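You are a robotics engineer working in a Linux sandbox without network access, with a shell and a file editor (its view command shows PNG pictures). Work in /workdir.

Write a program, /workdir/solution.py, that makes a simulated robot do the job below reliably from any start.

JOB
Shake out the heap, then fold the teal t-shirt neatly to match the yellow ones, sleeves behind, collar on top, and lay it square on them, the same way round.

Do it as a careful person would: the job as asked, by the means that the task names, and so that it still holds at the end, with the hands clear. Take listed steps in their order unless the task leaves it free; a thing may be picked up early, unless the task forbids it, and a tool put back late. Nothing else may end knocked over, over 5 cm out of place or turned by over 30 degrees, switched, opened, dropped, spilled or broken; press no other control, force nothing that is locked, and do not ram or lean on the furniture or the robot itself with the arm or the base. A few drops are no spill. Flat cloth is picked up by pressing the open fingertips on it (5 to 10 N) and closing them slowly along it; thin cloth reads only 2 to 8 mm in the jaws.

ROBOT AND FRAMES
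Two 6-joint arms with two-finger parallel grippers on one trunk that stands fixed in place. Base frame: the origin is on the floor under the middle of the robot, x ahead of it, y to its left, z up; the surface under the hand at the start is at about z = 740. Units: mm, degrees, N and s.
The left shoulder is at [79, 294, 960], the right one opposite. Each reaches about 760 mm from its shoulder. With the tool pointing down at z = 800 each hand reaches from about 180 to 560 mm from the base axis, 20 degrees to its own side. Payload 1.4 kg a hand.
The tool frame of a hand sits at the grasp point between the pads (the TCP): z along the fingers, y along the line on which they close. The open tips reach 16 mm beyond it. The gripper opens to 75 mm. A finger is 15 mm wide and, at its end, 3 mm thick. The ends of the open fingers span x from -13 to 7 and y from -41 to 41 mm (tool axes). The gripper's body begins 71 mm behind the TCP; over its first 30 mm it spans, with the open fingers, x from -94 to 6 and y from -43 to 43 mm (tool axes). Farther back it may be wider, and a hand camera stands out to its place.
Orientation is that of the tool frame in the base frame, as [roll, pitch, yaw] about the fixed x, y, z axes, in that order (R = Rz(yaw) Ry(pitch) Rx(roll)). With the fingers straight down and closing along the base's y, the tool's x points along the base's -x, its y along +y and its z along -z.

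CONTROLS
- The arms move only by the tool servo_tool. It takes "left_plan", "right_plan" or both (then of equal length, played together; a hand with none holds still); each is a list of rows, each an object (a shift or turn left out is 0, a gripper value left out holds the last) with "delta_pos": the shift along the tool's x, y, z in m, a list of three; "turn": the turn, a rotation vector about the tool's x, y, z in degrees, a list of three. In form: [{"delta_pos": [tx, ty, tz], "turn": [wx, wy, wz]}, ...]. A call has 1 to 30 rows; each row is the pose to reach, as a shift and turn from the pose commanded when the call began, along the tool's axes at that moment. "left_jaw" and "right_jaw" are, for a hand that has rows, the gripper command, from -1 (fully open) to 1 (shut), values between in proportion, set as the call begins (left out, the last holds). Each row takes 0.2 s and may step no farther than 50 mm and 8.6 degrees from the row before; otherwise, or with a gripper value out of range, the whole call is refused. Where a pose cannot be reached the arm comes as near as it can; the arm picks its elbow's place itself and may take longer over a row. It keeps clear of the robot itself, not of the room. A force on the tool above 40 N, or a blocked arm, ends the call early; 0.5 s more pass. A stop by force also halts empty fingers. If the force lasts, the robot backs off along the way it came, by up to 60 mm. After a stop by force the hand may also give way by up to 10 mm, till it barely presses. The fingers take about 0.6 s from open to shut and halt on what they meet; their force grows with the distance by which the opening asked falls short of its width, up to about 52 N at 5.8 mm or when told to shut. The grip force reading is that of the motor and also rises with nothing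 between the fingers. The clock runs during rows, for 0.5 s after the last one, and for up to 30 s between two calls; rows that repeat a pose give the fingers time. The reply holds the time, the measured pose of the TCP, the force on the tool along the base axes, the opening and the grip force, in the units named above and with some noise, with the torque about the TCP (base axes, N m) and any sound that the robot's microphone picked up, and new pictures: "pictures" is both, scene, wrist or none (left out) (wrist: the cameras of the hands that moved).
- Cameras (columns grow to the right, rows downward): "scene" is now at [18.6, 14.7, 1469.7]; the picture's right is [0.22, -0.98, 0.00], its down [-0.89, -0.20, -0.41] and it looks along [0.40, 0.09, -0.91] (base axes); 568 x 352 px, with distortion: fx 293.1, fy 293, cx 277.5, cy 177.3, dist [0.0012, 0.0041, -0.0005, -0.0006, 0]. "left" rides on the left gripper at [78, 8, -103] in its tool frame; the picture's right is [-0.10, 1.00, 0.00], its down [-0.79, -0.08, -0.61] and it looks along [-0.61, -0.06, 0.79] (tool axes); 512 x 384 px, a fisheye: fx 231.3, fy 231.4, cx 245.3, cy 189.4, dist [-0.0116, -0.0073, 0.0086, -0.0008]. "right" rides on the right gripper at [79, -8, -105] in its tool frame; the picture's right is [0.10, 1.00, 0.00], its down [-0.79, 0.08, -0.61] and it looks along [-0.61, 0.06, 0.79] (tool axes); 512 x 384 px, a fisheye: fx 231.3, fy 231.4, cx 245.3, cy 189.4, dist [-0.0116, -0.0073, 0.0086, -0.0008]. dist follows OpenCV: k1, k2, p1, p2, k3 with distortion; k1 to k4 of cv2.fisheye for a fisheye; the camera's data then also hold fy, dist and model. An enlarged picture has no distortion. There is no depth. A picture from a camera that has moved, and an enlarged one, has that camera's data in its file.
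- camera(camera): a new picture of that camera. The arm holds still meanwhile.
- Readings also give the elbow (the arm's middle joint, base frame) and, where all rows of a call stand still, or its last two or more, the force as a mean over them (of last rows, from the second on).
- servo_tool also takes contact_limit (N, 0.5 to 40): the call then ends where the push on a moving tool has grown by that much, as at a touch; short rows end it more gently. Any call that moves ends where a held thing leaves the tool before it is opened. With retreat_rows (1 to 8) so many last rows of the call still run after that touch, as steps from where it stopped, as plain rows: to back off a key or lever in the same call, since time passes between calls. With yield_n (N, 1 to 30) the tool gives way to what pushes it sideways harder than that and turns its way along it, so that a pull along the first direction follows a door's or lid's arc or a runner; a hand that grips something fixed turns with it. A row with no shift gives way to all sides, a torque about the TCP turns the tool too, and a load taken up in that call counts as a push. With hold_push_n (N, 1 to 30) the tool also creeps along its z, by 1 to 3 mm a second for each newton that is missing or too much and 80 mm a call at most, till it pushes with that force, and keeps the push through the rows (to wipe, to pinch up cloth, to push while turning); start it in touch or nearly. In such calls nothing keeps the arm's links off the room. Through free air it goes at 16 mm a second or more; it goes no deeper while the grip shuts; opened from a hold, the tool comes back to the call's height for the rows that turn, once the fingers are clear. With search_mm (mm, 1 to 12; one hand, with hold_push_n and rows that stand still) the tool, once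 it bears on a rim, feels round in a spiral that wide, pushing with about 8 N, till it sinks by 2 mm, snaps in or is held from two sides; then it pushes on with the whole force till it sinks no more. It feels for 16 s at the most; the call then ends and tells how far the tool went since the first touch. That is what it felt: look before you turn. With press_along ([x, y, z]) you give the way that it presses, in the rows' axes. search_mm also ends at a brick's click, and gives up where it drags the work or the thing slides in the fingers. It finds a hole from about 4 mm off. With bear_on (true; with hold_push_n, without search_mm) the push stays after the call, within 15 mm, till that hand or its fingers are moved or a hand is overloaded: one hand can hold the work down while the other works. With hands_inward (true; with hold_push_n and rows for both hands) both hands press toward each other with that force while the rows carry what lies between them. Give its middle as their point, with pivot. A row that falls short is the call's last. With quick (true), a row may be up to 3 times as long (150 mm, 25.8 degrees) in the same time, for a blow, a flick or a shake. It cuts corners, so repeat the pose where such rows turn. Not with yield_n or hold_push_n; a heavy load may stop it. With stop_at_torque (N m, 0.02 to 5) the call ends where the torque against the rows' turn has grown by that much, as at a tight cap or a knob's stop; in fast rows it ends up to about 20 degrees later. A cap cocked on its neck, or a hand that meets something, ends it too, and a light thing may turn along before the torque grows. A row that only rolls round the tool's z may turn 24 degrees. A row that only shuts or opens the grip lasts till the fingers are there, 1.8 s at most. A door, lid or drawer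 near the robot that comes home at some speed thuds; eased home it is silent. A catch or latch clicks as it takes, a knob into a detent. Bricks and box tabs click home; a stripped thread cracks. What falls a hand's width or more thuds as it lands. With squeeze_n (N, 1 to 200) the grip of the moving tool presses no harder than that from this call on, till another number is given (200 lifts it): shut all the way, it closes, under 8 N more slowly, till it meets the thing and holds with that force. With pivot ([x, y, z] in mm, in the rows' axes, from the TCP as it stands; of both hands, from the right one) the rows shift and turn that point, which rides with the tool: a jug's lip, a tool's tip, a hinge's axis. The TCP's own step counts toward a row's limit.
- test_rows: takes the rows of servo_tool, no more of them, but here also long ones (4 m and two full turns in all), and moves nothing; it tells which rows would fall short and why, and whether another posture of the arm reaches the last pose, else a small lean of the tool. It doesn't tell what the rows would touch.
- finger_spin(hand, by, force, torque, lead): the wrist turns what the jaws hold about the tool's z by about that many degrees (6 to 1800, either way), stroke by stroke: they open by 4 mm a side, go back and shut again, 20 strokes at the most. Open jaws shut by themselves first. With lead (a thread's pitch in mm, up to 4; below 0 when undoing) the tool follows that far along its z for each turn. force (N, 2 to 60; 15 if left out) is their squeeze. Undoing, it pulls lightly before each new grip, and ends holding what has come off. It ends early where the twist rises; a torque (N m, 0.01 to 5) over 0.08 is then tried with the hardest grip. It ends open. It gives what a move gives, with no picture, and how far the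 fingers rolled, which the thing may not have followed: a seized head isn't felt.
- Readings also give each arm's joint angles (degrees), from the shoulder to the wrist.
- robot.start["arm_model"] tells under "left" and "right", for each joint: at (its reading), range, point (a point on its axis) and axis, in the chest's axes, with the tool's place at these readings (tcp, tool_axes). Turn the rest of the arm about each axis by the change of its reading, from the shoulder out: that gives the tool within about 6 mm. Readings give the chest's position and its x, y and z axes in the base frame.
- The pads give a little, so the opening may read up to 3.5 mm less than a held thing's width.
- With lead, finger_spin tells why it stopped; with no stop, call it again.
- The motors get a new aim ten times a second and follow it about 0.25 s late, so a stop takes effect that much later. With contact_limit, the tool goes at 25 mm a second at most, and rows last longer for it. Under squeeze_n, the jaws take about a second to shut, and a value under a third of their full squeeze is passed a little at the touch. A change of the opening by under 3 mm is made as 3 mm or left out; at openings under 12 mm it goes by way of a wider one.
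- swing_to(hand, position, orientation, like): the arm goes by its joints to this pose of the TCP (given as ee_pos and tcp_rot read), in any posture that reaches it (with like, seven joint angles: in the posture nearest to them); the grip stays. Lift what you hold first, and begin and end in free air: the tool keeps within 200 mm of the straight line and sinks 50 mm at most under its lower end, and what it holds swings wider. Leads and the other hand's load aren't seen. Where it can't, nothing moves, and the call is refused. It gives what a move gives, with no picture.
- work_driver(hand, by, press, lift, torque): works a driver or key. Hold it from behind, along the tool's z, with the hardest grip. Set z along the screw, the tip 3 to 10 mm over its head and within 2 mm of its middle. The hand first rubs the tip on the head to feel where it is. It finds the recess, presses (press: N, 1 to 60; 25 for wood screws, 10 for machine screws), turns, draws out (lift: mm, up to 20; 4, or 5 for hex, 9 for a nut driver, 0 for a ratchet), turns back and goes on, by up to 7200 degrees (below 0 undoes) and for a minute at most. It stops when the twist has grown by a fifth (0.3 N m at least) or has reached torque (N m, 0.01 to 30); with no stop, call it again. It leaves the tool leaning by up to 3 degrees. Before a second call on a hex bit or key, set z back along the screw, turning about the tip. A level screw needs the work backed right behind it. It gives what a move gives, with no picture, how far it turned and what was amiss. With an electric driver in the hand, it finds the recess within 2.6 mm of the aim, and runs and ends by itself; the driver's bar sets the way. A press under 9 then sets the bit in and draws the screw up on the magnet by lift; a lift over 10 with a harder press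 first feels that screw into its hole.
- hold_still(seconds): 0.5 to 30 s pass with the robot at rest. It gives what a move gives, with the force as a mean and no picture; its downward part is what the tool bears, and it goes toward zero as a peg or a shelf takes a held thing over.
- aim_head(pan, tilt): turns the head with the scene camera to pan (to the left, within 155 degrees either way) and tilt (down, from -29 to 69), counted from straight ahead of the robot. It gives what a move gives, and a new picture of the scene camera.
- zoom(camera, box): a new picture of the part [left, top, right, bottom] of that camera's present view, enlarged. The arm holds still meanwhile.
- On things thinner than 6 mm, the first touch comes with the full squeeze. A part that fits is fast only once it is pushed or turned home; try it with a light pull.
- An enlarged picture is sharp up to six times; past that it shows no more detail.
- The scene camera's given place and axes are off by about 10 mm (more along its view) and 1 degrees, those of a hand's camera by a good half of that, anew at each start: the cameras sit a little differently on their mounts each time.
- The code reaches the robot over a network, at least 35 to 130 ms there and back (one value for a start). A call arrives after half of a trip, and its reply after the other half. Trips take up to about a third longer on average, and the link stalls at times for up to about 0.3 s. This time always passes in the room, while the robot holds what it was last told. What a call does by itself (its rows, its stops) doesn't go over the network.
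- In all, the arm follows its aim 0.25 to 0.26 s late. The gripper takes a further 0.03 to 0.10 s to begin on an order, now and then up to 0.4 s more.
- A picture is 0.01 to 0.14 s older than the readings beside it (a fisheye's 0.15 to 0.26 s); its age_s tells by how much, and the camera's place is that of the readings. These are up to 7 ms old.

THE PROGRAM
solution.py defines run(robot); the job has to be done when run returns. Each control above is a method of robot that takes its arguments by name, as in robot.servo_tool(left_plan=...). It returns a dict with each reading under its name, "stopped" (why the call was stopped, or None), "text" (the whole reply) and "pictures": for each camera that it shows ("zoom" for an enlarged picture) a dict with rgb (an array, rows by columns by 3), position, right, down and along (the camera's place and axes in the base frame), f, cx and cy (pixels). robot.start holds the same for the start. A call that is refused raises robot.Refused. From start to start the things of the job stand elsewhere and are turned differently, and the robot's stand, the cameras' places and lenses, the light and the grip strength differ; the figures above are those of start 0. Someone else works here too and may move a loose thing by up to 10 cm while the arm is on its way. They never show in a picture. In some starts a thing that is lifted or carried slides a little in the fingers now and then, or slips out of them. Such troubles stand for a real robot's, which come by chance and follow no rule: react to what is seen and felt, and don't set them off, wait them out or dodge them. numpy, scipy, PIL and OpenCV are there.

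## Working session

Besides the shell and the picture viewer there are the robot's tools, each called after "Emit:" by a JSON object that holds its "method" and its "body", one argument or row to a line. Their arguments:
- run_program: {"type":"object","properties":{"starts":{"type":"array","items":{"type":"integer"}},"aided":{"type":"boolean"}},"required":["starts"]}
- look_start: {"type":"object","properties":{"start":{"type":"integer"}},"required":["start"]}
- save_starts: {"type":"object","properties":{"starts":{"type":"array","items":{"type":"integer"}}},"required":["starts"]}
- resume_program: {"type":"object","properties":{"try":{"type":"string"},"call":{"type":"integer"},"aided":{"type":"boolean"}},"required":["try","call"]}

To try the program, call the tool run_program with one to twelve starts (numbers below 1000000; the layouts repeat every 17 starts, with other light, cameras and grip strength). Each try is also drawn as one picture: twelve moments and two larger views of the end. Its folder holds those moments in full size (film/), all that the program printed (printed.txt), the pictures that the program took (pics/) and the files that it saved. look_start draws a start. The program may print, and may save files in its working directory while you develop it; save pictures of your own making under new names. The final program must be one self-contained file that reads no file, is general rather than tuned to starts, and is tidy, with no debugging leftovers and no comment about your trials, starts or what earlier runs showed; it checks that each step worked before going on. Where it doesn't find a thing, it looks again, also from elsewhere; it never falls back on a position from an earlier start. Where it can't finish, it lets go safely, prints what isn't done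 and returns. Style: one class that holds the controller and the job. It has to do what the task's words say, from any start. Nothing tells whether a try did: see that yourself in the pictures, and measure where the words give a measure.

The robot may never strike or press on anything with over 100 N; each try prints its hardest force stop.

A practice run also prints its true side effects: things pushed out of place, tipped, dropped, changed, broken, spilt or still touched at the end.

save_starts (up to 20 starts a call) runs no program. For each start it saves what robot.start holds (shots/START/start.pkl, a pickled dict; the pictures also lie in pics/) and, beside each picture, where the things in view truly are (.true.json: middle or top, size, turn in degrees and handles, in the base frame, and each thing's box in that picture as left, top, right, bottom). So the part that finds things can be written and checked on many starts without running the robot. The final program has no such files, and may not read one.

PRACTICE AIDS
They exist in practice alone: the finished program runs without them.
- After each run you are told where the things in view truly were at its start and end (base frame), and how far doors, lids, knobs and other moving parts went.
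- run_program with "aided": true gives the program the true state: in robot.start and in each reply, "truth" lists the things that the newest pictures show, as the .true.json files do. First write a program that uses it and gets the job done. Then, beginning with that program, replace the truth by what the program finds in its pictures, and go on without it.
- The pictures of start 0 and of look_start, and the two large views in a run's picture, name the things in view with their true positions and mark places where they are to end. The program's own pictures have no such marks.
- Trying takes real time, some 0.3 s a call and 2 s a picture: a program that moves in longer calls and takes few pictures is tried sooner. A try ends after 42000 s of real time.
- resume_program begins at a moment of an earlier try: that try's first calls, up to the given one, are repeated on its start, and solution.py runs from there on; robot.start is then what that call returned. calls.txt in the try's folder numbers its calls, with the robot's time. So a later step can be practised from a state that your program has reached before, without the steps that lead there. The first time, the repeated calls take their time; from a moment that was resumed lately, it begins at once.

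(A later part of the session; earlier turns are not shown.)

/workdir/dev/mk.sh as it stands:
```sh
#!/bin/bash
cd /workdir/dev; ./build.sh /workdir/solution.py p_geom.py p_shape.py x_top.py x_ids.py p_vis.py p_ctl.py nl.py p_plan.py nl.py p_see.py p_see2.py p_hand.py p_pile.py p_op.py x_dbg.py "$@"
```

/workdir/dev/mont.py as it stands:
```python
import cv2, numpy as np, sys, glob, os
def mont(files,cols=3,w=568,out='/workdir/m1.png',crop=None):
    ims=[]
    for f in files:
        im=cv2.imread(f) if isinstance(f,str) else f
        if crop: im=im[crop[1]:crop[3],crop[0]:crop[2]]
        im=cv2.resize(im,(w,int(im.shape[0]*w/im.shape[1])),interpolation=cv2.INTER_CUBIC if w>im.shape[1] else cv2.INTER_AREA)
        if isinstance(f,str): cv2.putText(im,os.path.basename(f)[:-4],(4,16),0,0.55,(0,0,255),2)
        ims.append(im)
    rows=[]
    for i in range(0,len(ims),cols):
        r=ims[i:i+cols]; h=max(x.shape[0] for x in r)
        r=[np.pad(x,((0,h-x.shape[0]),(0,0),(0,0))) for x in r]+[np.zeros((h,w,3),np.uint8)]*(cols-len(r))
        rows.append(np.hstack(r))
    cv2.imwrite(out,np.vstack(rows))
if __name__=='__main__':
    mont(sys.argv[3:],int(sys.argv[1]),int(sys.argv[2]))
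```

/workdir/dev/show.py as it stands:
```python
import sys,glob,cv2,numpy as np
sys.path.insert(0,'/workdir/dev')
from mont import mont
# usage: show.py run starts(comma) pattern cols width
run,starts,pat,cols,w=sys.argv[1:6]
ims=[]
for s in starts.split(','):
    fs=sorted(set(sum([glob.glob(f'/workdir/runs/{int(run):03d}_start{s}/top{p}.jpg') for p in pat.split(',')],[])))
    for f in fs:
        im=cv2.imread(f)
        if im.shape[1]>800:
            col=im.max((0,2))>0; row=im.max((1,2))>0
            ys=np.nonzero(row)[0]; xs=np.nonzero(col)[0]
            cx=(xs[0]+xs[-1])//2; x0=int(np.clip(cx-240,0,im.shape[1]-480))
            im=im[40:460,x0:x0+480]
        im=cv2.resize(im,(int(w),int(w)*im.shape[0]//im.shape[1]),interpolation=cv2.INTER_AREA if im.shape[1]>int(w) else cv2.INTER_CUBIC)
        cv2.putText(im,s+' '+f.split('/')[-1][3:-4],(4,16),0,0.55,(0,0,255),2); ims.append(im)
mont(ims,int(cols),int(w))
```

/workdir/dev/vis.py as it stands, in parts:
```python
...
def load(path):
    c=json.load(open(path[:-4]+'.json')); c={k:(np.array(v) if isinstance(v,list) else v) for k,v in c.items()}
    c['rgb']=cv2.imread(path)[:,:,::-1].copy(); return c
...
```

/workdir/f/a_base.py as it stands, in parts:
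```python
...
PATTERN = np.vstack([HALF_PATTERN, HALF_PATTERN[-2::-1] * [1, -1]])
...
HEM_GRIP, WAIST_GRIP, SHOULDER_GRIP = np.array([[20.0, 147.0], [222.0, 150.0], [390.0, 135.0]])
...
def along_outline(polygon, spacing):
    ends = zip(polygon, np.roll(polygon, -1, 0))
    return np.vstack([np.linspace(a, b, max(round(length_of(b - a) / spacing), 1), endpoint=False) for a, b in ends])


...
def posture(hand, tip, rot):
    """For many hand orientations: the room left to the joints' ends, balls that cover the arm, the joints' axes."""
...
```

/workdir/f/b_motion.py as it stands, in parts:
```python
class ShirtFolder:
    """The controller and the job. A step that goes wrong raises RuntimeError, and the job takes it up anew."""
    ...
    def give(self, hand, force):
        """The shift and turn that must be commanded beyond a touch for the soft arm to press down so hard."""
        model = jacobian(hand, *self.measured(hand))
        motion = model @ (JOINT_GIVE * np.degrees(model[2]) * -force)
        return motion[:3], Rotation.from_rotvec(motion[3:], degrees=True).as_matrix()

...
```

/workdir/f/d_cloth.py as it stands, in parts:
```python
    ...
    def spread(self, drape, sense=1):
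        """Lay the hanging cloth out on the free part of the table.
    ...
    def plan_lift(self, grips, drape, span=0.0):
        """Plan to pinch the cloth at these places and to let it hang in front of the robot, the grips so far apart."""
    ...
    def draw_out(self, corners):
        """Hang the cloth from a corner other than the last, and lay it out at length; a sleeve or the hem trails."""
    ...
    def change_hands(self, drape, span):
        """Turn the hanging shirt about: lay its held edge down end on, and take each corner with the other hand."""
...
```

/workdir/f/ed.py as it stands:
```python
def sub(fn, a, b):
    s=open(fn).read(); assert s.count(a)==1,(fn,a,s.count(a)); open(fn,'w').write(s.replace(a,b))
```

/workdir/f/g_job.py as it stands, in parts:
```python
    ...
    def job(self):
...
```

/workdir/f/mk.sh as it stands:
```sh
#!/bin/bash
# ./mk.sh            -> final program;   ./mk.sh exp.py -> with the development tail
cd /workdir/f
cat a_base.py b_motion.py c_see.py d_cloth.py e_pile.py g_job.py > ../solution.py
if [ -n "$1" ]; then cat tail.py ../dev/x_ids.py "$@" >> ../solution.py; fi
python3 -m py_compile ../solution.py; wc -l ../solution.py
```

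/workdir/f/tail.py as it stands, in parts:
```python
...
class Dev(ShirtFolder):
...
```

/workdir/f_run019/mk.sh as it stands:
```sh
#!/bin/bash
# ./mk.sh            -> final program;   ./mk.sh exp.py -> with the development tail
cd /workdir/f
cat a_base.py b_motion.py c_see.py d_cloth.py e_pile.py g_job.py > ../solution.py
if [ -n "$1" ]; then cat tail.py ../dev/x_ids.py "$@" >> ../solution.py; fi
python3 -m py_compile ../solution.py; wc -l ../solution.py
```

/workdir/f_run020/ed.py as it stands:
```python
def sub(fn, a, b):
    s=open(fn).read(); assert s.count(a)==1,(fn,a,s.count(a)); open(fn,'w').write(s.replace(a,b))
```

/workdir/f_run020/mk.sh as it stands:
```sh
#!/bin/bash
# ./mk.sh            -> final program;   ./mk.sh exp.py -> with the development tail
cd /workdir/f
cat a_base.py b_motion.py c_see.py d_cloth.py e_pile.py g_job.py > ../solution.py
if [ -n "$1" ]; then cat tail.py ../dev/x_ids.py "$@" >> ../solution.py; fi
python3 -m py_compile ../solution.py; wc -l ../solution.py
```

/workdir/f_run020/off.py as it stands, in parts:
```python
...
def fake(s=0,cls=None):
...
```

View /workdir/m1.png

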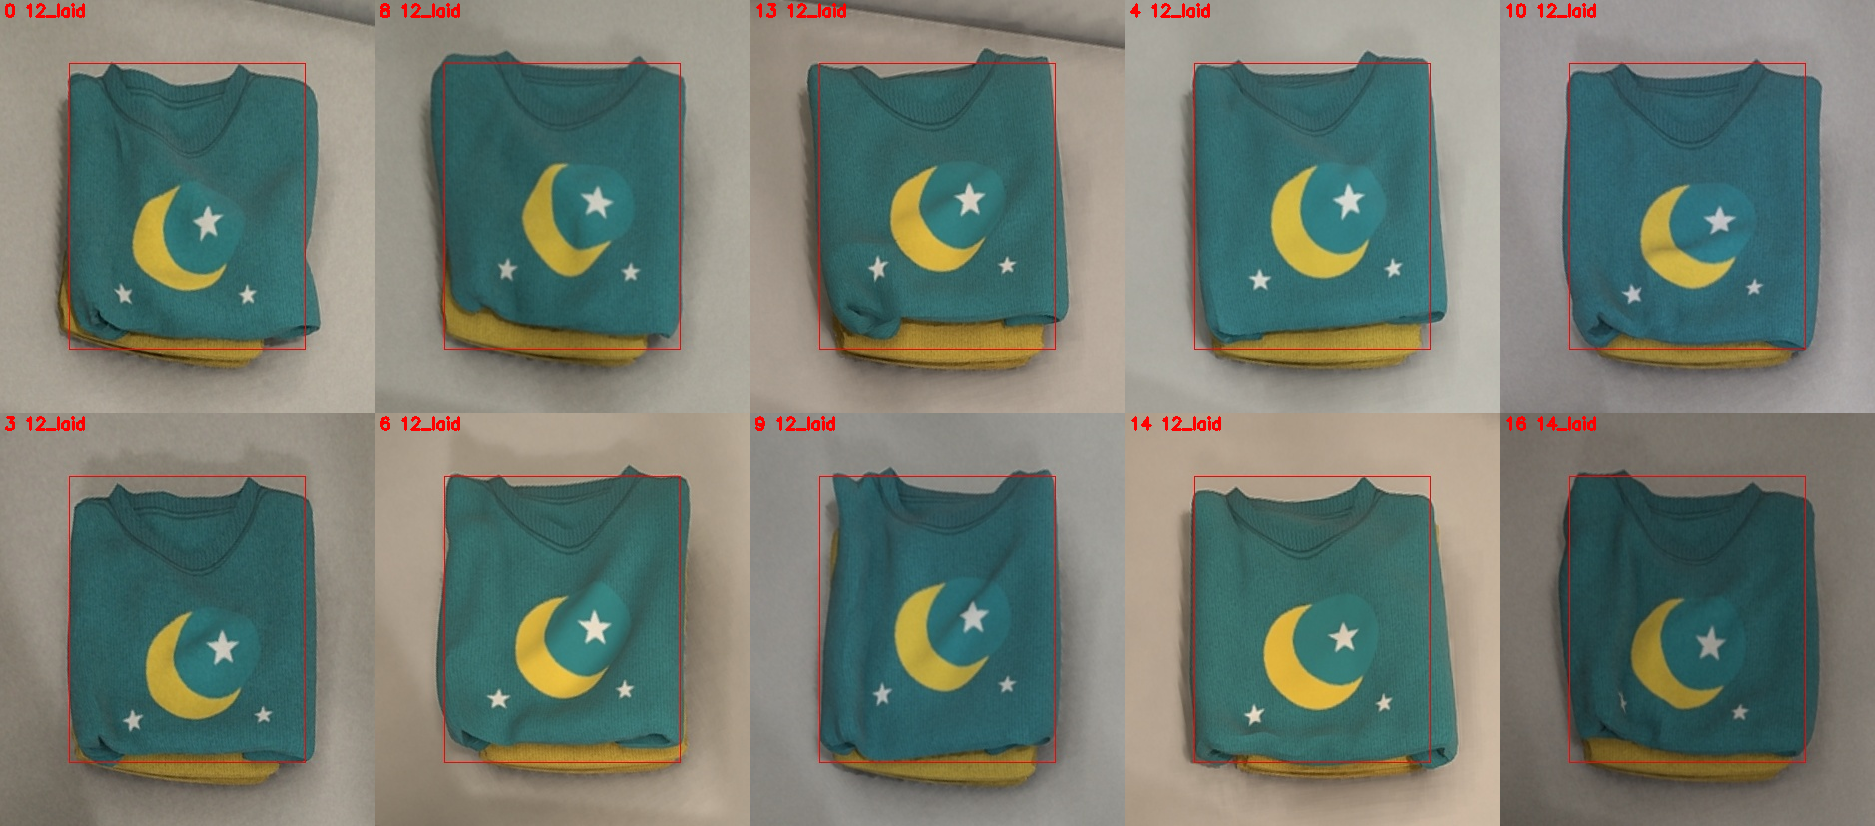

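```bash
cd /workdir/f; ./mk.sh none.py; cat > o7.py <<'EOF'
exec(open('off.py').read())
for s in (16,3,12):
    c=fake(s,Dev)
    def pd(poses):
        for h,r in poses.items():
            print('   room',h,[round(float(posture(h,p,R[None])[0][0])) for p,R in r], [np.int32(p).tolist() for p,R in r[:-3]])
            c.command[h]=r[-1]
        c.holding.clear()
    def ls(poses):
        for h,r in poses.items():
            print('   room',h,[round(float(posture(h,p,R[None])[0][0])) for p,R in r]); c.command[h]=r[-1]
        c.holding=set(poses)
    c.put_down=pd; c.lift_and_shake=ls; c.see_cloth=lambda:None; c.on_cloth=lambda p:p
    print('layout',s,'draw'); c.draw_out([np.array([280.,-55])])
    drape=(along_outline(PATTERN,60)-HEM_GRIP*[1,0])[:,::-1]
    ls(c.plan_lift({'left':np.array([524.,110]),'right':np.array([541.,-172])},drape,295)[0])
    print('change'); c.change_hands(drape,295); c.spread(drape,-1)
    if s==16:
        c.reply=c.robot.start
        print(c.give('left',9), c.give('right',9))
EOF
python3 o7.py 2>&1 | cut -c1-260 | head -34; cd ../f_run020; cp ../solution.py /tmp/keep.py; cat a_base.py b_motion.py c_see.py d_cloth.py e_pile.py g_job.py > /tmp/old.py; python3 -c "
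import pickle
exec(open('/tmp/old.py').read())
class Rb: start=pickle.load(open('/workdir/shots/0/start.pkl','rb'))
c=ShirtFolder(Rb()); print(c.give('left',9)[0],c.give('right',9)[0])"
```

```text
1495 ../solution.py
layout 16 draw
Traceback (most recent call last):
  File "/workdir/f/o7.py", line 14, in <module>
    print('layout',s,'draw'); c.draw_out([np.array([280.,-55])])
                              ~~~~~~~~~~^^^^^^^^^^^^^^^^^^^^^^^^
  File "<string>", line 928, in draw_out
  File "<string>", line 889, in plan_lift
  File "<string>", line 1368, in plan
  File "<string>", line 413, in plan
ValueError: too many values to unpack (expected 2)
[ -3.242132     1.5546681  -13.83732468] [ -1.60472739  -3.775844   -16.81940244]
```

```bash
cd /workdir/f; python3 -c "
from ed import sub
sub('b_motion.py','room, balls = posture(hand, tip, rot)','room, balls, _ = posture(hand, tip, rot)')"; ./mk.sh none.py; python3 o7.py 2>&1 | cut -c1-260 | head -30
```

```text
1495 ../solution.py
layout 16 draw
  plan 13 l 30/0/0 40/0/-10 40/0/-20 50/-5/-40 60/-10/-60
  plan 13 r -30/0/0 -40/0/10 -50/0/20 -50/-5/40 -60/-10/60
   room left [33, 29, 37, 27, 17, 20, 10, 7]
  lay (array([ 328., -270.]), -100.0)
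  plan 22 l 60/-10/-40 50/-5/-30 40/0/-30 40/0/-30 40/5/-30 40/10/-20 40/10/-20
   room left [8, 3, 11, 19, 13, 13, 9, 10, 41, 18] [[413, 189, 1324], [426, 288, 1324], [416, 232, 1238], [389, 76, 1091], [362, -74, 949], [339, -202, 819], [328, -270, 749]]
  plan 18 l 73/0/0 73/0/-10 73/0/-20 71/0/-30 70/0/-40 | r -47/5/0 -47/5/10 -47/5/20 -49/5/30 -50/5/40
   room left [34, 24, 12, 14, 19, 19, 19, 13]
   room right [30, 7, 8, 10, 21, 26, 15, 10]
change
  plan 24 l 50/0/-30 50/0/-20 50/0/-20 50/0/-20 50/0/-20 50/5/-20 50/10/-10 50/10/-10 | r -40/0/20 -40/0/10 -40/0/0 -40/0/0 -40/-5/0 -40/0/0 -40/5/0 -40/5/0
   room left [7, 12, 50, 39, 23, 22, 17, 12, 10, 34, 21] [[504, 164, 1181], [547, 170, 1136], [547, 170, 935], [547, 151, 907], [547, 97, 857], [547, 46, 810], [547, 2, 766], [547, -20, 749]]
   room right [8, 6, 7, 7, 11, 15, 19, 24, 21, 24, 13] [[295, -44, 1181], [252, 170, 1136], [252, 170, 935], [252, 151, 907], [252, 97, 857], [252, 46, 810], [252, 2, 766], [252, -20, 749]]
  plan 21 l 40/-5/0 40/5/0 22/15/0 -14/30/0 -50/40/10 | r 0/25/0 0/20/10 -18/20/20 -54/15/30 -80/10/40
   room left [27, 17, 17, 20, 15, 13, 11, 6]
   room right [42, 7, 8, 14, 8, 11, 17, 9]
  lay (array([220., -54.]), 180.0)
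  plan 47 l -80/25/30 -80/15/20 -80/10/10 -80/5/0 -80/5/0 -80/5/0 -70/5/0 | r -90/0/30 -90/0/20 -80/0/10 -80/0/0 -80/0/0 -80/5/0 -80/5/0
   room left [27, 2, 10, 43, 52, 41, 39, 45, 22, 7] [[530, 120, 1194], [661, 93, 1194], [616, 93, 1128], [493, 93, 1013], [374, 93, 903], [272, 93, 801], [220, 93, 749]]
   room right [8, 2, 12, 12, 8, 15, 11, 11, 23, 12] [[530, -174, 1194], [661, -201, 1194], [616, -201, 1128], [493, -201, 1013], [374, -201, 903], [272, -201, 801], [220, -201, 749]]
(array([ -3.3,   1.6, -13.9]), array([[ 1.,  0.,  0.],
       [ 0.,  1., -0.],
       [-0.,  0.,  1.]])) (array([ -1.6,  -3.8, -16.8]), array([[ 1., -0.,  0.],
       [-0.,  1.,  0.],
       [-0., -0.,  1.]]))
layout 3 draw
  plan 13 l 30/0/0 40/0/-10 40/0/-20 50/-5/-40 60/-10/-60
  plan 13 r -30/0/0 -40/0/10 -50/0/20 -50/-5/40 -60/-10/60
   room left [33, 29, 37, 27, 17, 20, 10, 7]
```

```bash
cd /workdir/f; cat > x21.py <<'EOF'


def run(robot):
    global MOST_LIFTS, MOST_GOES
    MOST_LIFTS, MOST_GOES = 7, 3
    Dev(robot).job()
EOF
./mk.sh x21.py
```

```text
1500 ../solution.py
```

Emit:
{"method": "run_program", "body": {
  "starts": [11,1021,1022,1025,1027,1029,1032,1034,1035,33,1036,1053],
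  "aided": true
}}

```text
start 11: the program ran to its end; ended at 210 s after 122 calls; force stops 0; side effects: none; picture: runs/021_start11/film.png
truly, at the start (base frame, mm): teal t-shirt middle [415.0, 19.0, 742.0], its own corners (two of the hem, then the upper outer ends) [[170.0, 164.0, 742.0], [199.0, -168.0, 742.0], [552.0, -222.0, 743.0], [507.0, 280.0, 743.0]], the middle of its top edge [617.0, 37.0, 742.0], 100% lying open; folded yellow t-shirt middle [408.0, 465.0, 771.0], turned -105.0 degrees; folded yellow t-shirt middle [417.0, 466.0, 750.0], turned -108.0 degrees
truly, at the end (base frame, mm): teal t-shirt middle [430.0, 481.0, 794.0], its own corners (two of the hem, then the upper outer ends) [[528.0, 477.0, 783.0], [488.0, 431.0, 786.0], [476.0, 508.0, 783.0], [422.0, 451.0, 789.0]], the middle of its top edge [542.0, 455.0, 783.0], 29% lying open; folded yellow t-shirt middle [435.0, 481.0, 771.0], turned -105.0 degrees; folded yellow t-shirt middle [447.0, 471.0, 750.0], turned -103.0 degrees; tea towel middle [-47.0, 623.0, 913.0], its own corners [[124.0, 515.0, 911.0], [122.0, 520.0, 913.0], [115.0, 518.0, 914.0], [110.0, 518.0, 916.0]], 27% lying open; washing basket middle [416.0, 823.0, 782.0], turned -88.0 degrees
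truly, parts that move: blender speed dial turns from 0 (shut) to 120 (open) degrees: 0 at the start, 0 to 0 on the way, 0 at the end
The t-shirt lies folded on the pile.

start 1021: the program ran to its end; ended at 159 s after 87 calls; force stops 0; side effects: none; picture: runs/021_start1021/film.png
truly, at the start (base frame, mm): teal t-shirt middle [412.0, 133.0, 742.0], its own corners (two of the hem, then the upper outer ends) [[165.0, 276.0, 742.0], [197.0, -55.0, 742.0], [550.0, -108.0, 743.0], [502.0, 395.0, 743.0]], the middle of its top edge [614.0, 152.0, 742.0], 100% lying open; folded yellow t-shirt middle [306.0, 492.0, 771.0], turned -72.0 degrees; folded yellow t-shirt middle [315.0, 505.0, 750.0], turned -75.0 degrees
truly, at the end (base frame, mm): teal t-shirt middle [278.0, 484.0, 793.0], its own corners (two of the hem, then the upper outer ends) [[372.0, 558.0, 783.0], [371.0, 488.0, 783.0], [282.0, 526.0, 783.0], [274.0, 471.0, 787.0]], the middle of its top edge [385.0, 513.0, 792.0], 29% lying open; folded yellow t-shirt middle [301.0, 484.0, 771.0], turned -75.0 degrees; folded yellow t-shirt middle [313.0, 490.0, 750.0], turned -74.0 degrees
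The t-shirt lies folded on the pile.

start 1022: the program ran to its end; ended at 325 s after 146 calls; force stops 0; side effects: none; picture: runs/021_start1022/film.png
truly, at the start (base frame, mm): teal t-shirt middle [449.0, -44.0, 742.0], its own corners (two of the hem, then the upper outer ends) [[263.0, 172.0, 742.0], [184.0, -151.0, 742.0], [500.0, -317.0, 743.0], [620.0, 173.0, 743.0]], the middle of its top edge [646.0, -93.0, 742.0], 100% lying open; folded yellow t-shirt middle [455.0, 437.0, 771.0], turned -103.0 degrees; folded yellow t-shirt middle [466.0, 438.0, 750.0], turned -106.0 degrees
truly, at the end (base frame, mm): teal t-shirt middle [506.0, 76.0, 747.0], its own corners (two of the hem, then the upper outer ends) [[297.0, 244.0, 745.0], [290.0, -56.0, 744.0], [600.0, -47.0, 741.0], [562.0, 272.0, 749.0]], the middle of its top edge [587.0, 61.0, 746.0], 76% lying open; tea towel middle [154.0, 703.0, 913.0], its own corners [[286.0, 550.0, 911.0], [286.0, 555.0, 913.0], [279.0, 555.0, 914.0], [274.0, 557.0, 916.0]], 27% lying open; folded yellow t-shirt middle [457.0, 433.0, 771.0], turned -100.0 degrees; folded yellow t-shirt middle [471.0, 433.0, 750.0], turned -106.0 degrees
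truly, parts that move: blender speed dial turns from 0 (shut) to 120 (open) degrees: 0 at the start, 0 to 0 on the way, 0 at the end
Trouble: a hand could not reach its place
Trouble: the t-shirt would not lie open
Not done with the t-shirt: it is not folded

start 1025: the program ran to its end; ended at 155 s after 86 calls; force stops 0; side effects: none; picture: runs/021_start1025/film.png
truly, at the start (base frame, mm): teal t-shirt middle [427.0, 78.0, 742.0], its own corners (two of the hem, then the upper outer ends) [[221.0, 275.0, 742.0], [174.0, -54.0, 742.0], [505.0, -188.0, 743.0], [575.0, 312.0, 743.0]], the middle of its top edge [628.0, 50.0, 742.0], 100% lying open; folded yellow t-shirt middle [433.0, 500.0, 771.0], turned -110.0 degrees; folded yellow t-shirt middle [443.0, 500.0, 750.0], turned -113.0 degrees
truly, at the end (base frame, mm): teal t-shirt middle [416.0, 497.0, 794.0], its own corners (two of the hem, then the upper outer ends) [[483.0, 487.0, 783.0], [471.0, 443.0, 786.0], [456.0, 533.0, 783.0], [417.0, 462.0, 796.0]], the middle of its top edge [525.0, 452.0, 786.0], 29% lying open; folded yellow t-shirt middle [427.0, 495.0, 771.0], turned -113.0 degrees; folded yellow t-shirt middle [434.0, 489.0, 750.0], turned -110.0 degrees; tea towel middle [23.0, 737.0, 913.0], its own corners [[181.0, 610.0, 911.0], [180.0, 615.0, 913.0], [173.0, 615.0, 914.0], [168.0, 615.0, 916.0]], 27% lying open
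truly, parts that move: blender speed dial turns from 0 (shut) to 120 (open) degrees: 0 at the start, 0 to 0 on the way, 0 at the end
The t-shirt lies folded on the pile.

start 1027: the program ran to its end; ended at 152 s after 87 calls; force stops 1, the hardest at 40 N; side effects: none; picture: runs/021_start1027/film.png
truly, at the start (base frame, mm): teal t-shirt middle [480.0, 156.0, 742.0], its own corners (two of the hem, then the upper outer ends) [[244.0, 317.0, 742.0], [252.0, -16.0, 742.0], [600.0, -93.0, 743.0], [588.0, 411.0, 743.0]], the middle of its top edge [682.0, 161.0, 742.0], 100% lying open; folded yellow t-shirt middle [379.0, 601.0, 771.0], turned -84.0 degrees; folded yellow t-shirt middle [389.0, 606.0, 750.0], turned -87.0 degrees
truly, at the end (base frame, mm): teal t-shirt middle [359.0, 606.0, 789.0], its own corners (two of the hem, then the upper outer ends) [[468.0, 673.0, 783.0], [433.0, 611.0, 783.0], [357.0, 649.0, 783.0], [351.0, 600.0, 787.0]], the middle of its top edge [474.0, 613.0, 787.0], 30% lying open; folded yellow t-shirt middle [375.0, 591.0, 771.0], turned -81.0 degrees; folded yellow t-shirt middle [389.0, 595.0, 750.0], turned -82.0 degrees; tea towel middle [-37.0, 743.0, 913.0], its own corners [[137.0, 640.0, 911.0], [135.0, 644.0, 913.0], [128.0, 643.0, 914.0], [123.0, 643.0, 916.0]], 27% lying open
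truly, parts that move: blender speed dial turns from 0 (shut) to 120 (open) degrees: 0 at the start, 0 to 0 on the way, 0 at the end
Trouble: stopped in row 3 (left hand): the force on the tool passed its limit at 40 N (the readings are from after the stop); the commanded pose is now the measured one
The t-shirt lies folded on the pile.

start 1029: the program ran to its end; ended at 176 s after 109 calls; force stops 0; side effects: tee pile was pushed out of place; picture: runs/021_start1029/film.png
truly, at the start (base frame, mm): teal t-shirt middle [451.0, -39.0, 742.0], its own corners (two of the hem, then the upper outer ends) [[243.0, 156.0, 742.0], [200.0, -174.0, 742.0], [532.0, -304.0, 743.0], [598.0, 196.0, 743.0]], the middle of its top edge [652.0, -65.0, 742.0], 100% lying open; folded yellow t-shirt middle [499.0, 355.0, 771.0], turned -112.0 degrees; folded yellow t-shirt middle [508.0, 354.0, 750.0], turned -115.0 degrees
truly, at the end (base frame, mm): teal t-shirt middle [471.0, 366.0, 793.0], its own corners (two of the hem, then the upper outer ends) [[563.0, 411.0, 783.0], [561.0, 344.0, 792.0], [501.0, 410.0, 782.0], [483.0, 337.0, 791.0]], the middle of its top edge [588.0, 380.0, 783.0], 30% lying open; tea towel middle [89.0, 612.0, 913.0], its own corners [[242.0, 480.0, 911.0], [240.0, 485.0, 913.0], [234.0, 484.0, 914.0], [229.0, 485.0, 916.0]], 27% lying open; folded yellow t-shirt middle [476.0, 373.0, 771.0], turned -83.0 degrees; folded yellow t-shirt middle [485.0, 379.0, 750.0], turned -84.0 degrees; blender speed dial middle [173.0, 823.0, 995.0], turned to 0.0 degrees (shut 0.0, open 120.0); washing basket middle [576.0, 742.0, 782.0], turned -96.0 degrees; blender middle [183.0, 915.0, 985.0], turned -6.0 degrees; top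 kitchen unit drawer middle [-43.0, 705.0, 787.0], slid to 0.0 (shut 0.0, open 475.0)
truly, parts that move: blender speed dial turns from 0 (shut) to 120 (open) degrees: 0 at the start, 0 to 0 on the way, 0 at the end; top kitchen unit drawer slides from 0 (shut) to 475 (open) mm: 0 at the start, 0 to 0 on the way, 0 at the end
Not done with the t-shirt: the pile is not back in its place

start 1032: the program ran to its end; ended at 140 s after 78 calls; force stops 0; side effects: none; picture: runs/021_start1032/film.png
truly, at the start (base frame, mm): teal t-shirt middle [465.0, 142.0, 742.0], its own corners (two of the hem, then the upper outer ends) [[199.0, 245.0, 742.0], [282.0, -77.0, 742.0], [639.0, -74.0, 743.0], [513.0, 414.0, 743.0]], the middle of its top edge [661.0, 192.0, 742.0], 100% lying open; folded yellow t-shirt middle [307.0, 538.0, 771.0], turned -44.0 degrees; folded yellow t-shirt middle [311.0, 545.0, 750.0], turned -47.0 degrees
truly, at the end (base frame, mm): teal t-shirt middle [296.0, 511.0, 794.0], its own corners (two of the hem, then the upper outer ends) [[331.0, 622.0, 783.0], [345.0, 557.0, 783.0], [267.0, 521.0, 782.0], [335.0, 517.0, 802.0]], the middle of its top edge [363.0, 604.0, 783.0], 30% lying open; folded yellow t-shirt middle [299.0, 519.0, 771.0], turned -40.0 degrees; folded yellow t-shirt middle [305.0, 521.0, 750.0], turned -39.0 degrees
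The t-shirt lies folded on the pile.

start 1034: the program ran to its end; ended at 144 s after 82 calls; force stops 0; side effects: none; picture: runs/021_start1034/film.png
truly, at the start (base frame, mm): teal t-shirt middle [474.0, 26.0, 742.0], its own corners (two of the hem, then the upper outer ends) [[235.0, 183.0, 742.0], [249.0, -150.0, 742.0], [599.0, -221.0, 743.0], [578.0, 283.0, 743.0]], the middle of its top edge [676.0, 34.0, 742.0], 100% lying open; folded yellow t-shirt middle [429.0, 460.0, 771.0], turned -55.0 degrees; folded yellow t-shirt middle [434.0, 466.0, 750.0], turned -58.0 degrees
truly, at the end (base frame, mm): teal t-shirt middle [420.0, 456.0, 791.0], its own corners (two of the hem, then the upper outer ends) [[484.0, 545.0, 783.0], [479.0, 474.0, 783.0], [381.0, 458.0, 782.0], [443.0, 455.0, 785.0]], the middle of its top edge [523.0, 519.0, 783.0], 32% lying open; folded yellow t-shirt middle [429.0, 464.0, 771.0], turned -57.0 degrees; folded yellow t-shirt middle [428.0, 459.0, 750.0], turned -57.0 degrees; tea towel middle [-2.0, 636.0, 913.0], its own corners [[165.0, 523.0, 911.0], [163.0, 527.0, 913.0], [156.0, 526.0, 914.0], [152.0, 526.0, 916.0]], 27% lying open; washing basket middle [468.0, 821.0, 782.0], turned -90.0 degrees; blender speed dial middle [57.0, 855.0, 995.0], turned to 0.0 degrees (shut 0.0, open 120.0)
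truly, parts that move: blender speed dial turns from 0 (shut) to 120 (open) degrees: 0 at the start, 0 to 0 on the way, 0 at the end
The t-shirt lies folded on the pile.

start 1035: the program ran to its end; ended at 142 s after 81 calls; force stops 0; side effects: none; picture: runs/021_start1035/film.png
truly, at the start (base frame, mm): teal t-shirt middle [464.0, 23.0, 742.0], its own corners (two of the hem, then the upper outer ends) [[255.0, 218.0, 742.0], [213.0, -113.0, 742.0], [546.0, -242.0, 743.0], [609.0, 259.0, 743.0]], the middle of its top edge [665.0, -3.0, 742.0], 100% lying open; folded yellow t-shirt middle [525.0, 418.0, 771.0], turned -89.0 degrees; folded yellow t-shirt middle [537.0, 426.0, 750.0], turned -91.0 degrees
truly, at the end (base frame, mm): teal t-shirt middle [521.0, 420.0, 794.0], its own corners (two of the hem, then the upper outer ends) [[612.0, 448.0, 783.0], [616.0, 396.0, 783.0], [539.0, 460.0, 782.0], [525.0, 400.0, 787.0]], the middle of its top edge [635.0, 417.0, 786.0], 29% lying open; tea towel middle [63.0, 673.0, 913.0], its own corners [[219.0, 546.0, 911.0], [218.0, 551.0, 913.0], [211.0, 550.0, 914.0], [206.0, 551.0, 916.0]], 27% lying open; folded yellow t-shirt middle [534.0, 417.0, 771.0], turned -88.0 degrees; folded yellow t-shirt middle [536.0, 420.0, 750.0], turned -87.0 degrees; blender speed dial middle [141.0, 887.0, 995.0], turned to 0.0 degrees (shut 0.0, open 120.0)
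truly, parts that move: blender speed dial turns from 0 (shut) to 120 (open) degrees: 0 at the start, 0 to 0 on the way, 0 at the end
The t-shirt lies folded on the pile.

start 33: the program ran to its end; ended at 286 s after 136 calls; force stops 0; side effects: none; picture: runs/021_start33/film.png
truly, at the start (base frame, mm): teal t-shirt middle [322.0, -147.0, 772.0], its own corners (two of the hem, then the upper outer ends) [[244.0, -135.0, 741.0], [316.0, -141.0, 741.0], [350.0, -253.0, 741.0], [284.0, -60.0, 741.0]], the middle of its top edge [400.0, -186.0, 745.0], 20% lying open; folded yellow t-shirt middle [566.0, 278.0, 771.0], turned -81.0 degrees; folded yellow t-shirt middle [576.0, 285.0, 750.0], turned -84.0 degrees
truly, at the end (base frame, mm): teal t-shirt middle [554.0, 270.0, 794.0], its own corners (two of the hem, then the upper outer ends) [[639.0, 325.0, 786.0], [621.0, 262.0, 783.0], [529.0, 286.0, 783.0], [588.0, 273.0, 782.0]], the middle of its top edge [672.0, 282.0, 783.0], 30% lying open; tea towel middle [123.0, 664.0, 913.0], its own corners [[262.0, 518.0, 911.0], [262.0, 523.0, 913.0], [255.0, 524.0, 914.0], [250.0, 525.0, 916.0]], 27% lying open; blender speed dial middle [227.0, 866.0, 995.0], turned to 0.0 degrees (shut 0.0, open 120.0); folded yellow t-shirt middle [564.0, 271.0, 771.0], turned -80.0 degrees; folded yellow t-shirt middle [564.0, 274.0, 750.0], turned -81.0 degrees; top kitchen unit drawer middle [1.0, 770.0, 787.0], slid to 0.0 (shut 0.0, open 475.0)
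truly, parts that move: blender speed dial turns from 0 (shut) to 120 (open) degrees: 0 at the start, 0 to 0 on the way, 0 at the end; top kitchen unit drawer slides from 0 (shut) to 475 (open) mm: 0 at the start, 0 to 0 on the way, 0 at the end
The t-shirt lies folded on the pile.

start 1036: the program ran to its end; ended at 361 s after 165 calls; force stops 0; side effects: none; picture: runs/021_start1036/film.png
truly, at the start (base frame, mm): teal t-shirt middle [322.0, -147.0, 772.0], its own corners (two of the hem, then the upper outer ends) [[244.0, -135.0, 741.0], [316.0, -141.0, 741.0], [350.0, -253.0, 741.0], [284.0, -60.0, 741.0]], the middle of its top edge [400.0, -186.0, 745.0], 20% lying open; folded yellow t-shirt middle [566.0, 278.0, 771.0], turned -81.0 degrees; folded yellow t-shirt middle [576.0, 285.0, 750.0], turned -84.0 degrees
truly, at the end (base frame, mm): teal t-shirt middle [559.0, 281.0, 794.0], its own corners (two of the hem, then the upper outer ends) [[634.0, 347.0, 783.0], [618.0, 270.0, 797.0], [544.0, 311.0, 783.0], [599.0, 357.0, 788.0]], the middle of its top edge [681.0, 278.0, 783.0], 32% lying open; tea towel middle [123.0, 664.0, 913.0], its own corners [[262.0, 518.0, 911.0], [262.0, 523.0, 913.0], [255.0, 524.0, 914.0], [250.0, 525.0, 916.0]], 27% lying open; blender speed dial middle [227.0, 866.0, 995.0], turned to 0.0 degrees (shut 0.0, open 120.0); folded yellow t-shirt middle [564.0, 277.0, 771.0], turned -80.0 degrees; folded yellow t-shirt middle [562.0, 280.0, 750.0], turned -82.0 degrees
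truly, parts that move: blender speed dial turns from 0 (shut) to 120 (open) degrees: 0 at the start, 0 to 0 on the way, 0 at the end; top kitchen unit drawer slides from 0 (shut) to 475 (open) mm: 0 at the start, 0 to 0 on the way, 0 at the end
The t-shirt lies folded on the pile.

start 1053: the program ran to its end; ended at 296 s after 127 calls; force stops 0; side effects: none; picture: runs/021_start1053/film.png
truly, at the start (base frame, mm): teal t-shirt middle [322.0, -147.0, 772.0], its own corners (two of the hem, then the upper outer ends) [[244.0, -135.0, 741.0], [316.0, -141.0, 741.0], [350.0, -253.0, 741.0], [284.0, -60.0, 741.0]], the middle of its top edge [400.0, -186.0, 745.0], 20% lying open; folded yellow t-shirt middle [566.0, 278.0, 771.0], turned -81.0 degrees; folded yellow t-shirt middle [576.0, 285.0, 750.0], turned -84.0 degrees
truly, at the end (base frame, mm): teal t-shirt middle [340.0, -58.0, 755.0], its own corners (two of the hem, then the upper outer ends) [[431.0, 105.0, 742.0], [332.0, 72.0, 783.0], [381.0, -237.0, 741.0], [313.0, 26.0, 741.0]], the middle of its top edge [340.0, -173.0, 742.0], 35% lying open; tea towel middle [123.0, 664.0, 913.0], its own corners [[262.0, 518.0, 911.0], [262.0, 523.0, 913.0], [255.0, 524.0, 914.0], [250.0, 525.0, 916.0]], 27% lying open; blender speed dial middle [227.0, 866.0, 995.0], turned to 0.0 degrees (shut 0.0, open 120.0); folded yellow t-shirt middle [566.0, 278.0, 771.0], turned -81.0 degrees; folded yellow t-shirt middle [576.0, 285.0, 750.0], turned -84.0 degrees
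truly, parts that move: blender speed dial turns from 0 (shut) to 120 (open) degrees: 0 at the start, 0 to 0 on the way, 0 at the end
Trouble: a hand could not reach its place
Trouble: a hand could not reach its place
Not done with the t-shirt: it is not folded
```

```bash
cd /workdir; python3 dev/show.py 21 11,1021,1025,1027,1029,1032,1034,1035,33,1036 '*laid*' 5 375; cp m1.png m2.png; grep -H "JUDGE\|^LAID" runs/021_start*/log.txt | sed 's/runs\/021_start//; s/\/log.txt//' | cut -c1-130; grep -H -A1 SHORT runs/021_start*/log.txt | sed 's/runs\/021_start//; s/\/log.txt//' | cut -c1-330
```

```text
1021:JUDGE [] edges [[-112.0, 94.0], [-95.0, 102.0]] extremes [[-118.0, 101.0], [-97.0, 104.0]] pile [446.9 252.   12.4]
1021:LAID centre [-21   5  12] top 46.0 neck [89  6 10] corners [88 52] [ 70 -15] [-6 45] [-28  -7] open 0.28
1025:JUDGE [] edges [[-111.0, 106.0], [-97.0, 95.0]] extremes [[-113.0, 113.0], [-100.0, 98.0]] pile [427.6 255.2   5.7]
1025:LAID centre [-9 -4 12] top 37.0 neck [107  -3   4] corners [56 12] [ 61 -33] [13 45] [  5 -36] open 0.29
1027:JUDGE [] edges [[-107.0, 104.0], [-89.0, 112.0]] extremes [[-127.0, 118.0], [-91.0, 116.0]] pile [442.1 247.7  16.4]
1027:LAID centre [-13  15   8] top 33.0 neck [101   3   5] corners [106  65] [60  9] [-8 59] [-21  11] open 0.31
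1029:JUDGE [] edges [[-108.0, 106.0], [-102.0, 99.0]] extremes [[-111.0, 116.0], [-104.0, 103.0]] pile [458.4 277.5   0.9]
1029:LAID centre [-6 -7 11] top 35.0 neck [112  -7   1] corners [91 27] [ 81 -39] [29 32] [  2 -37] open 0.29
1032:JUDGE [] edges [[-101.0, 108.0], [-107.0, 96.0]] extremes [[-120.0, 116.0], [-114.0, 99.0]] pile [455.2 268.5  17.2]
1032:LAID centre [-9 -5 12] top 38.0 neck [106   4   1] corners [99 41] [ 59 -13] [-20  24] [ 21 -31] open 0.29
1034:JUDGE [] edges [[-112.0, 105.0], [-115.0, 101.0]] extremes [[-117.0, 113.0], [-124.0, 103.0]] pile [434.7 268.5  27.8]
1034:LAID centre [-14  -3   9] top 38.0 neck [107  -4   1] corners [89 39] [ 46 -18] [-45  20] [  5 -15] open 0.32
1035:JUDGE [] edges [[-108.0, 99.0], [-99.0, 102.0]] extremes [[-122.0, 106.0], [-100.0, 106.0]] pile [459.4 264.6   7.4]
1035:LAID centre [-14   0  12] top 39.0 neck [99 -8  4] corners [78 24] [ 78 -28] [ 5 40] [-12 -19] open 0.29
1036:JUDGE [] edges [[-105.0, 95.0], [-94.0, 110.0]] extremes [[-122.0, 111.0], [-97.0, 127.0]] pile [456.1 256.5   7.6]
1036:LAID centre [-4  5 12] top 46.0 neck [113 -20   1] corners [81 56] [ 51 -16] [-14  37] [48 72] open 0.32
11:JUDGE [] edges [[-102.0, 105.0], [-96.0, 104.0]] extremes [[-104.0, 112.0], [-103.0, 107.0]] pile [427.6 264.9  -0.7]
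11:LAID centre [-5 -2 12] top 44.0 neck [111   4   1] corners [91 21] [ 65 -35] [33 36] [ -3 -33] open 0.29
33:JUDGE [] edges [[-110.0, 103.0], [-107.0, 101.0]] extremes [[-121.0, 108.0], [-115.0, 102.0]] pile [453.8 248.3  15.8]
33:LAID centre [-12   1  12] top 46.0 neck [106  -8   1] corners [81 40] [ 53 -19] [-33  21] [22 -2] open 0.3
1022:SHORT None ['right hand out of reach, approached as far as the arm can: row 2 (row 2: the arm would meet the other arm; short by 29.0 mm and 2.0 degrees)']
1022-   at t=107.7 real=1940 | r p=[334 319 822] d=[0 0 0] F=[ 7 13 -2] w=35.1 | l p=[502 335 859] d=[0 0 0] F=[0 0 0] w=35.1
--
1027:SHORT stopped in row 3 (left hand): the force on the tool passed its limit at 40 N (the readings are from after the stop); the commanded pose is now the measured one []
1027-   at t=122.7 real=1855 | l p=[452 153 746] d=[0 0 0] F=[-5  4  1] w=75.0
--
1036:SHORT None ['right hand out of reach, approached as far as the arm can: row 2 (row 2: the arm would meet the other arm; short by 5.0 mm and 1.0 degrees)']
1036-   at t=138.5 real=2263 | l p=[279 -18 744] d=[  9 -11  24] F=[-2  5 11] w=32.3 | r p=[552  -3 751] d=[26 11 63] F=[-2 -2 14] w=31.9
--
1053:SHORT None ['left hand out of reach, approached as far as the arm can: row 1 (row 1: the arm would meet the other arm; short by 17.0 mm and 1.0 degrees)', 'right hand out of reach, approached as far as the arm can: row 1 (row 1: the arm would meet the other arm; short by 28.0 mm and 3.0 degrees)']
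1053-   at t=116.7 real=2032 | l p=[ 525  169 1041] d=[0 0 0] F=[-1  0  3] w=2.2 | r p=[ 257  178 1060] d=[0 0 0] F=[-1  0  0] w=2.8
--
1053:SHORT None ['left hand out of reach, approached as far as the arm can: row 16 (row 16: the arm would meet the other arm; short by 19.0 mm and 1.0 degrees)', 'right hand out of reach, approached as far as the arm can: row 16 (row 16: the arm would meet the other arm; short by 20.0 mm and 2.0 degrees)']
1053-   at t=273.1 real=4092 | l p=[ 525  166 1044] d=[0 0 0] F=[1 0 3] w=3.8 | r p=[ 249  172 1048] d=[0 0 0] F=[-1  1  3] w=3.2
--
33:SHORT None ["left hand out of reach, approached as far as the arm can: row 7 (row 7: the arm would meet the robot's body; short by 4.0 mm and 0.0 degrees)"]
33-   at t=134.1 real=2122 | l p=[267 -20 742] d=[  8 -18  28] F=[-3  2 11] w=32.4 | r p=[550  -4 750] d=[22 14 57] F=[-7 -5 12] w=32.0
```

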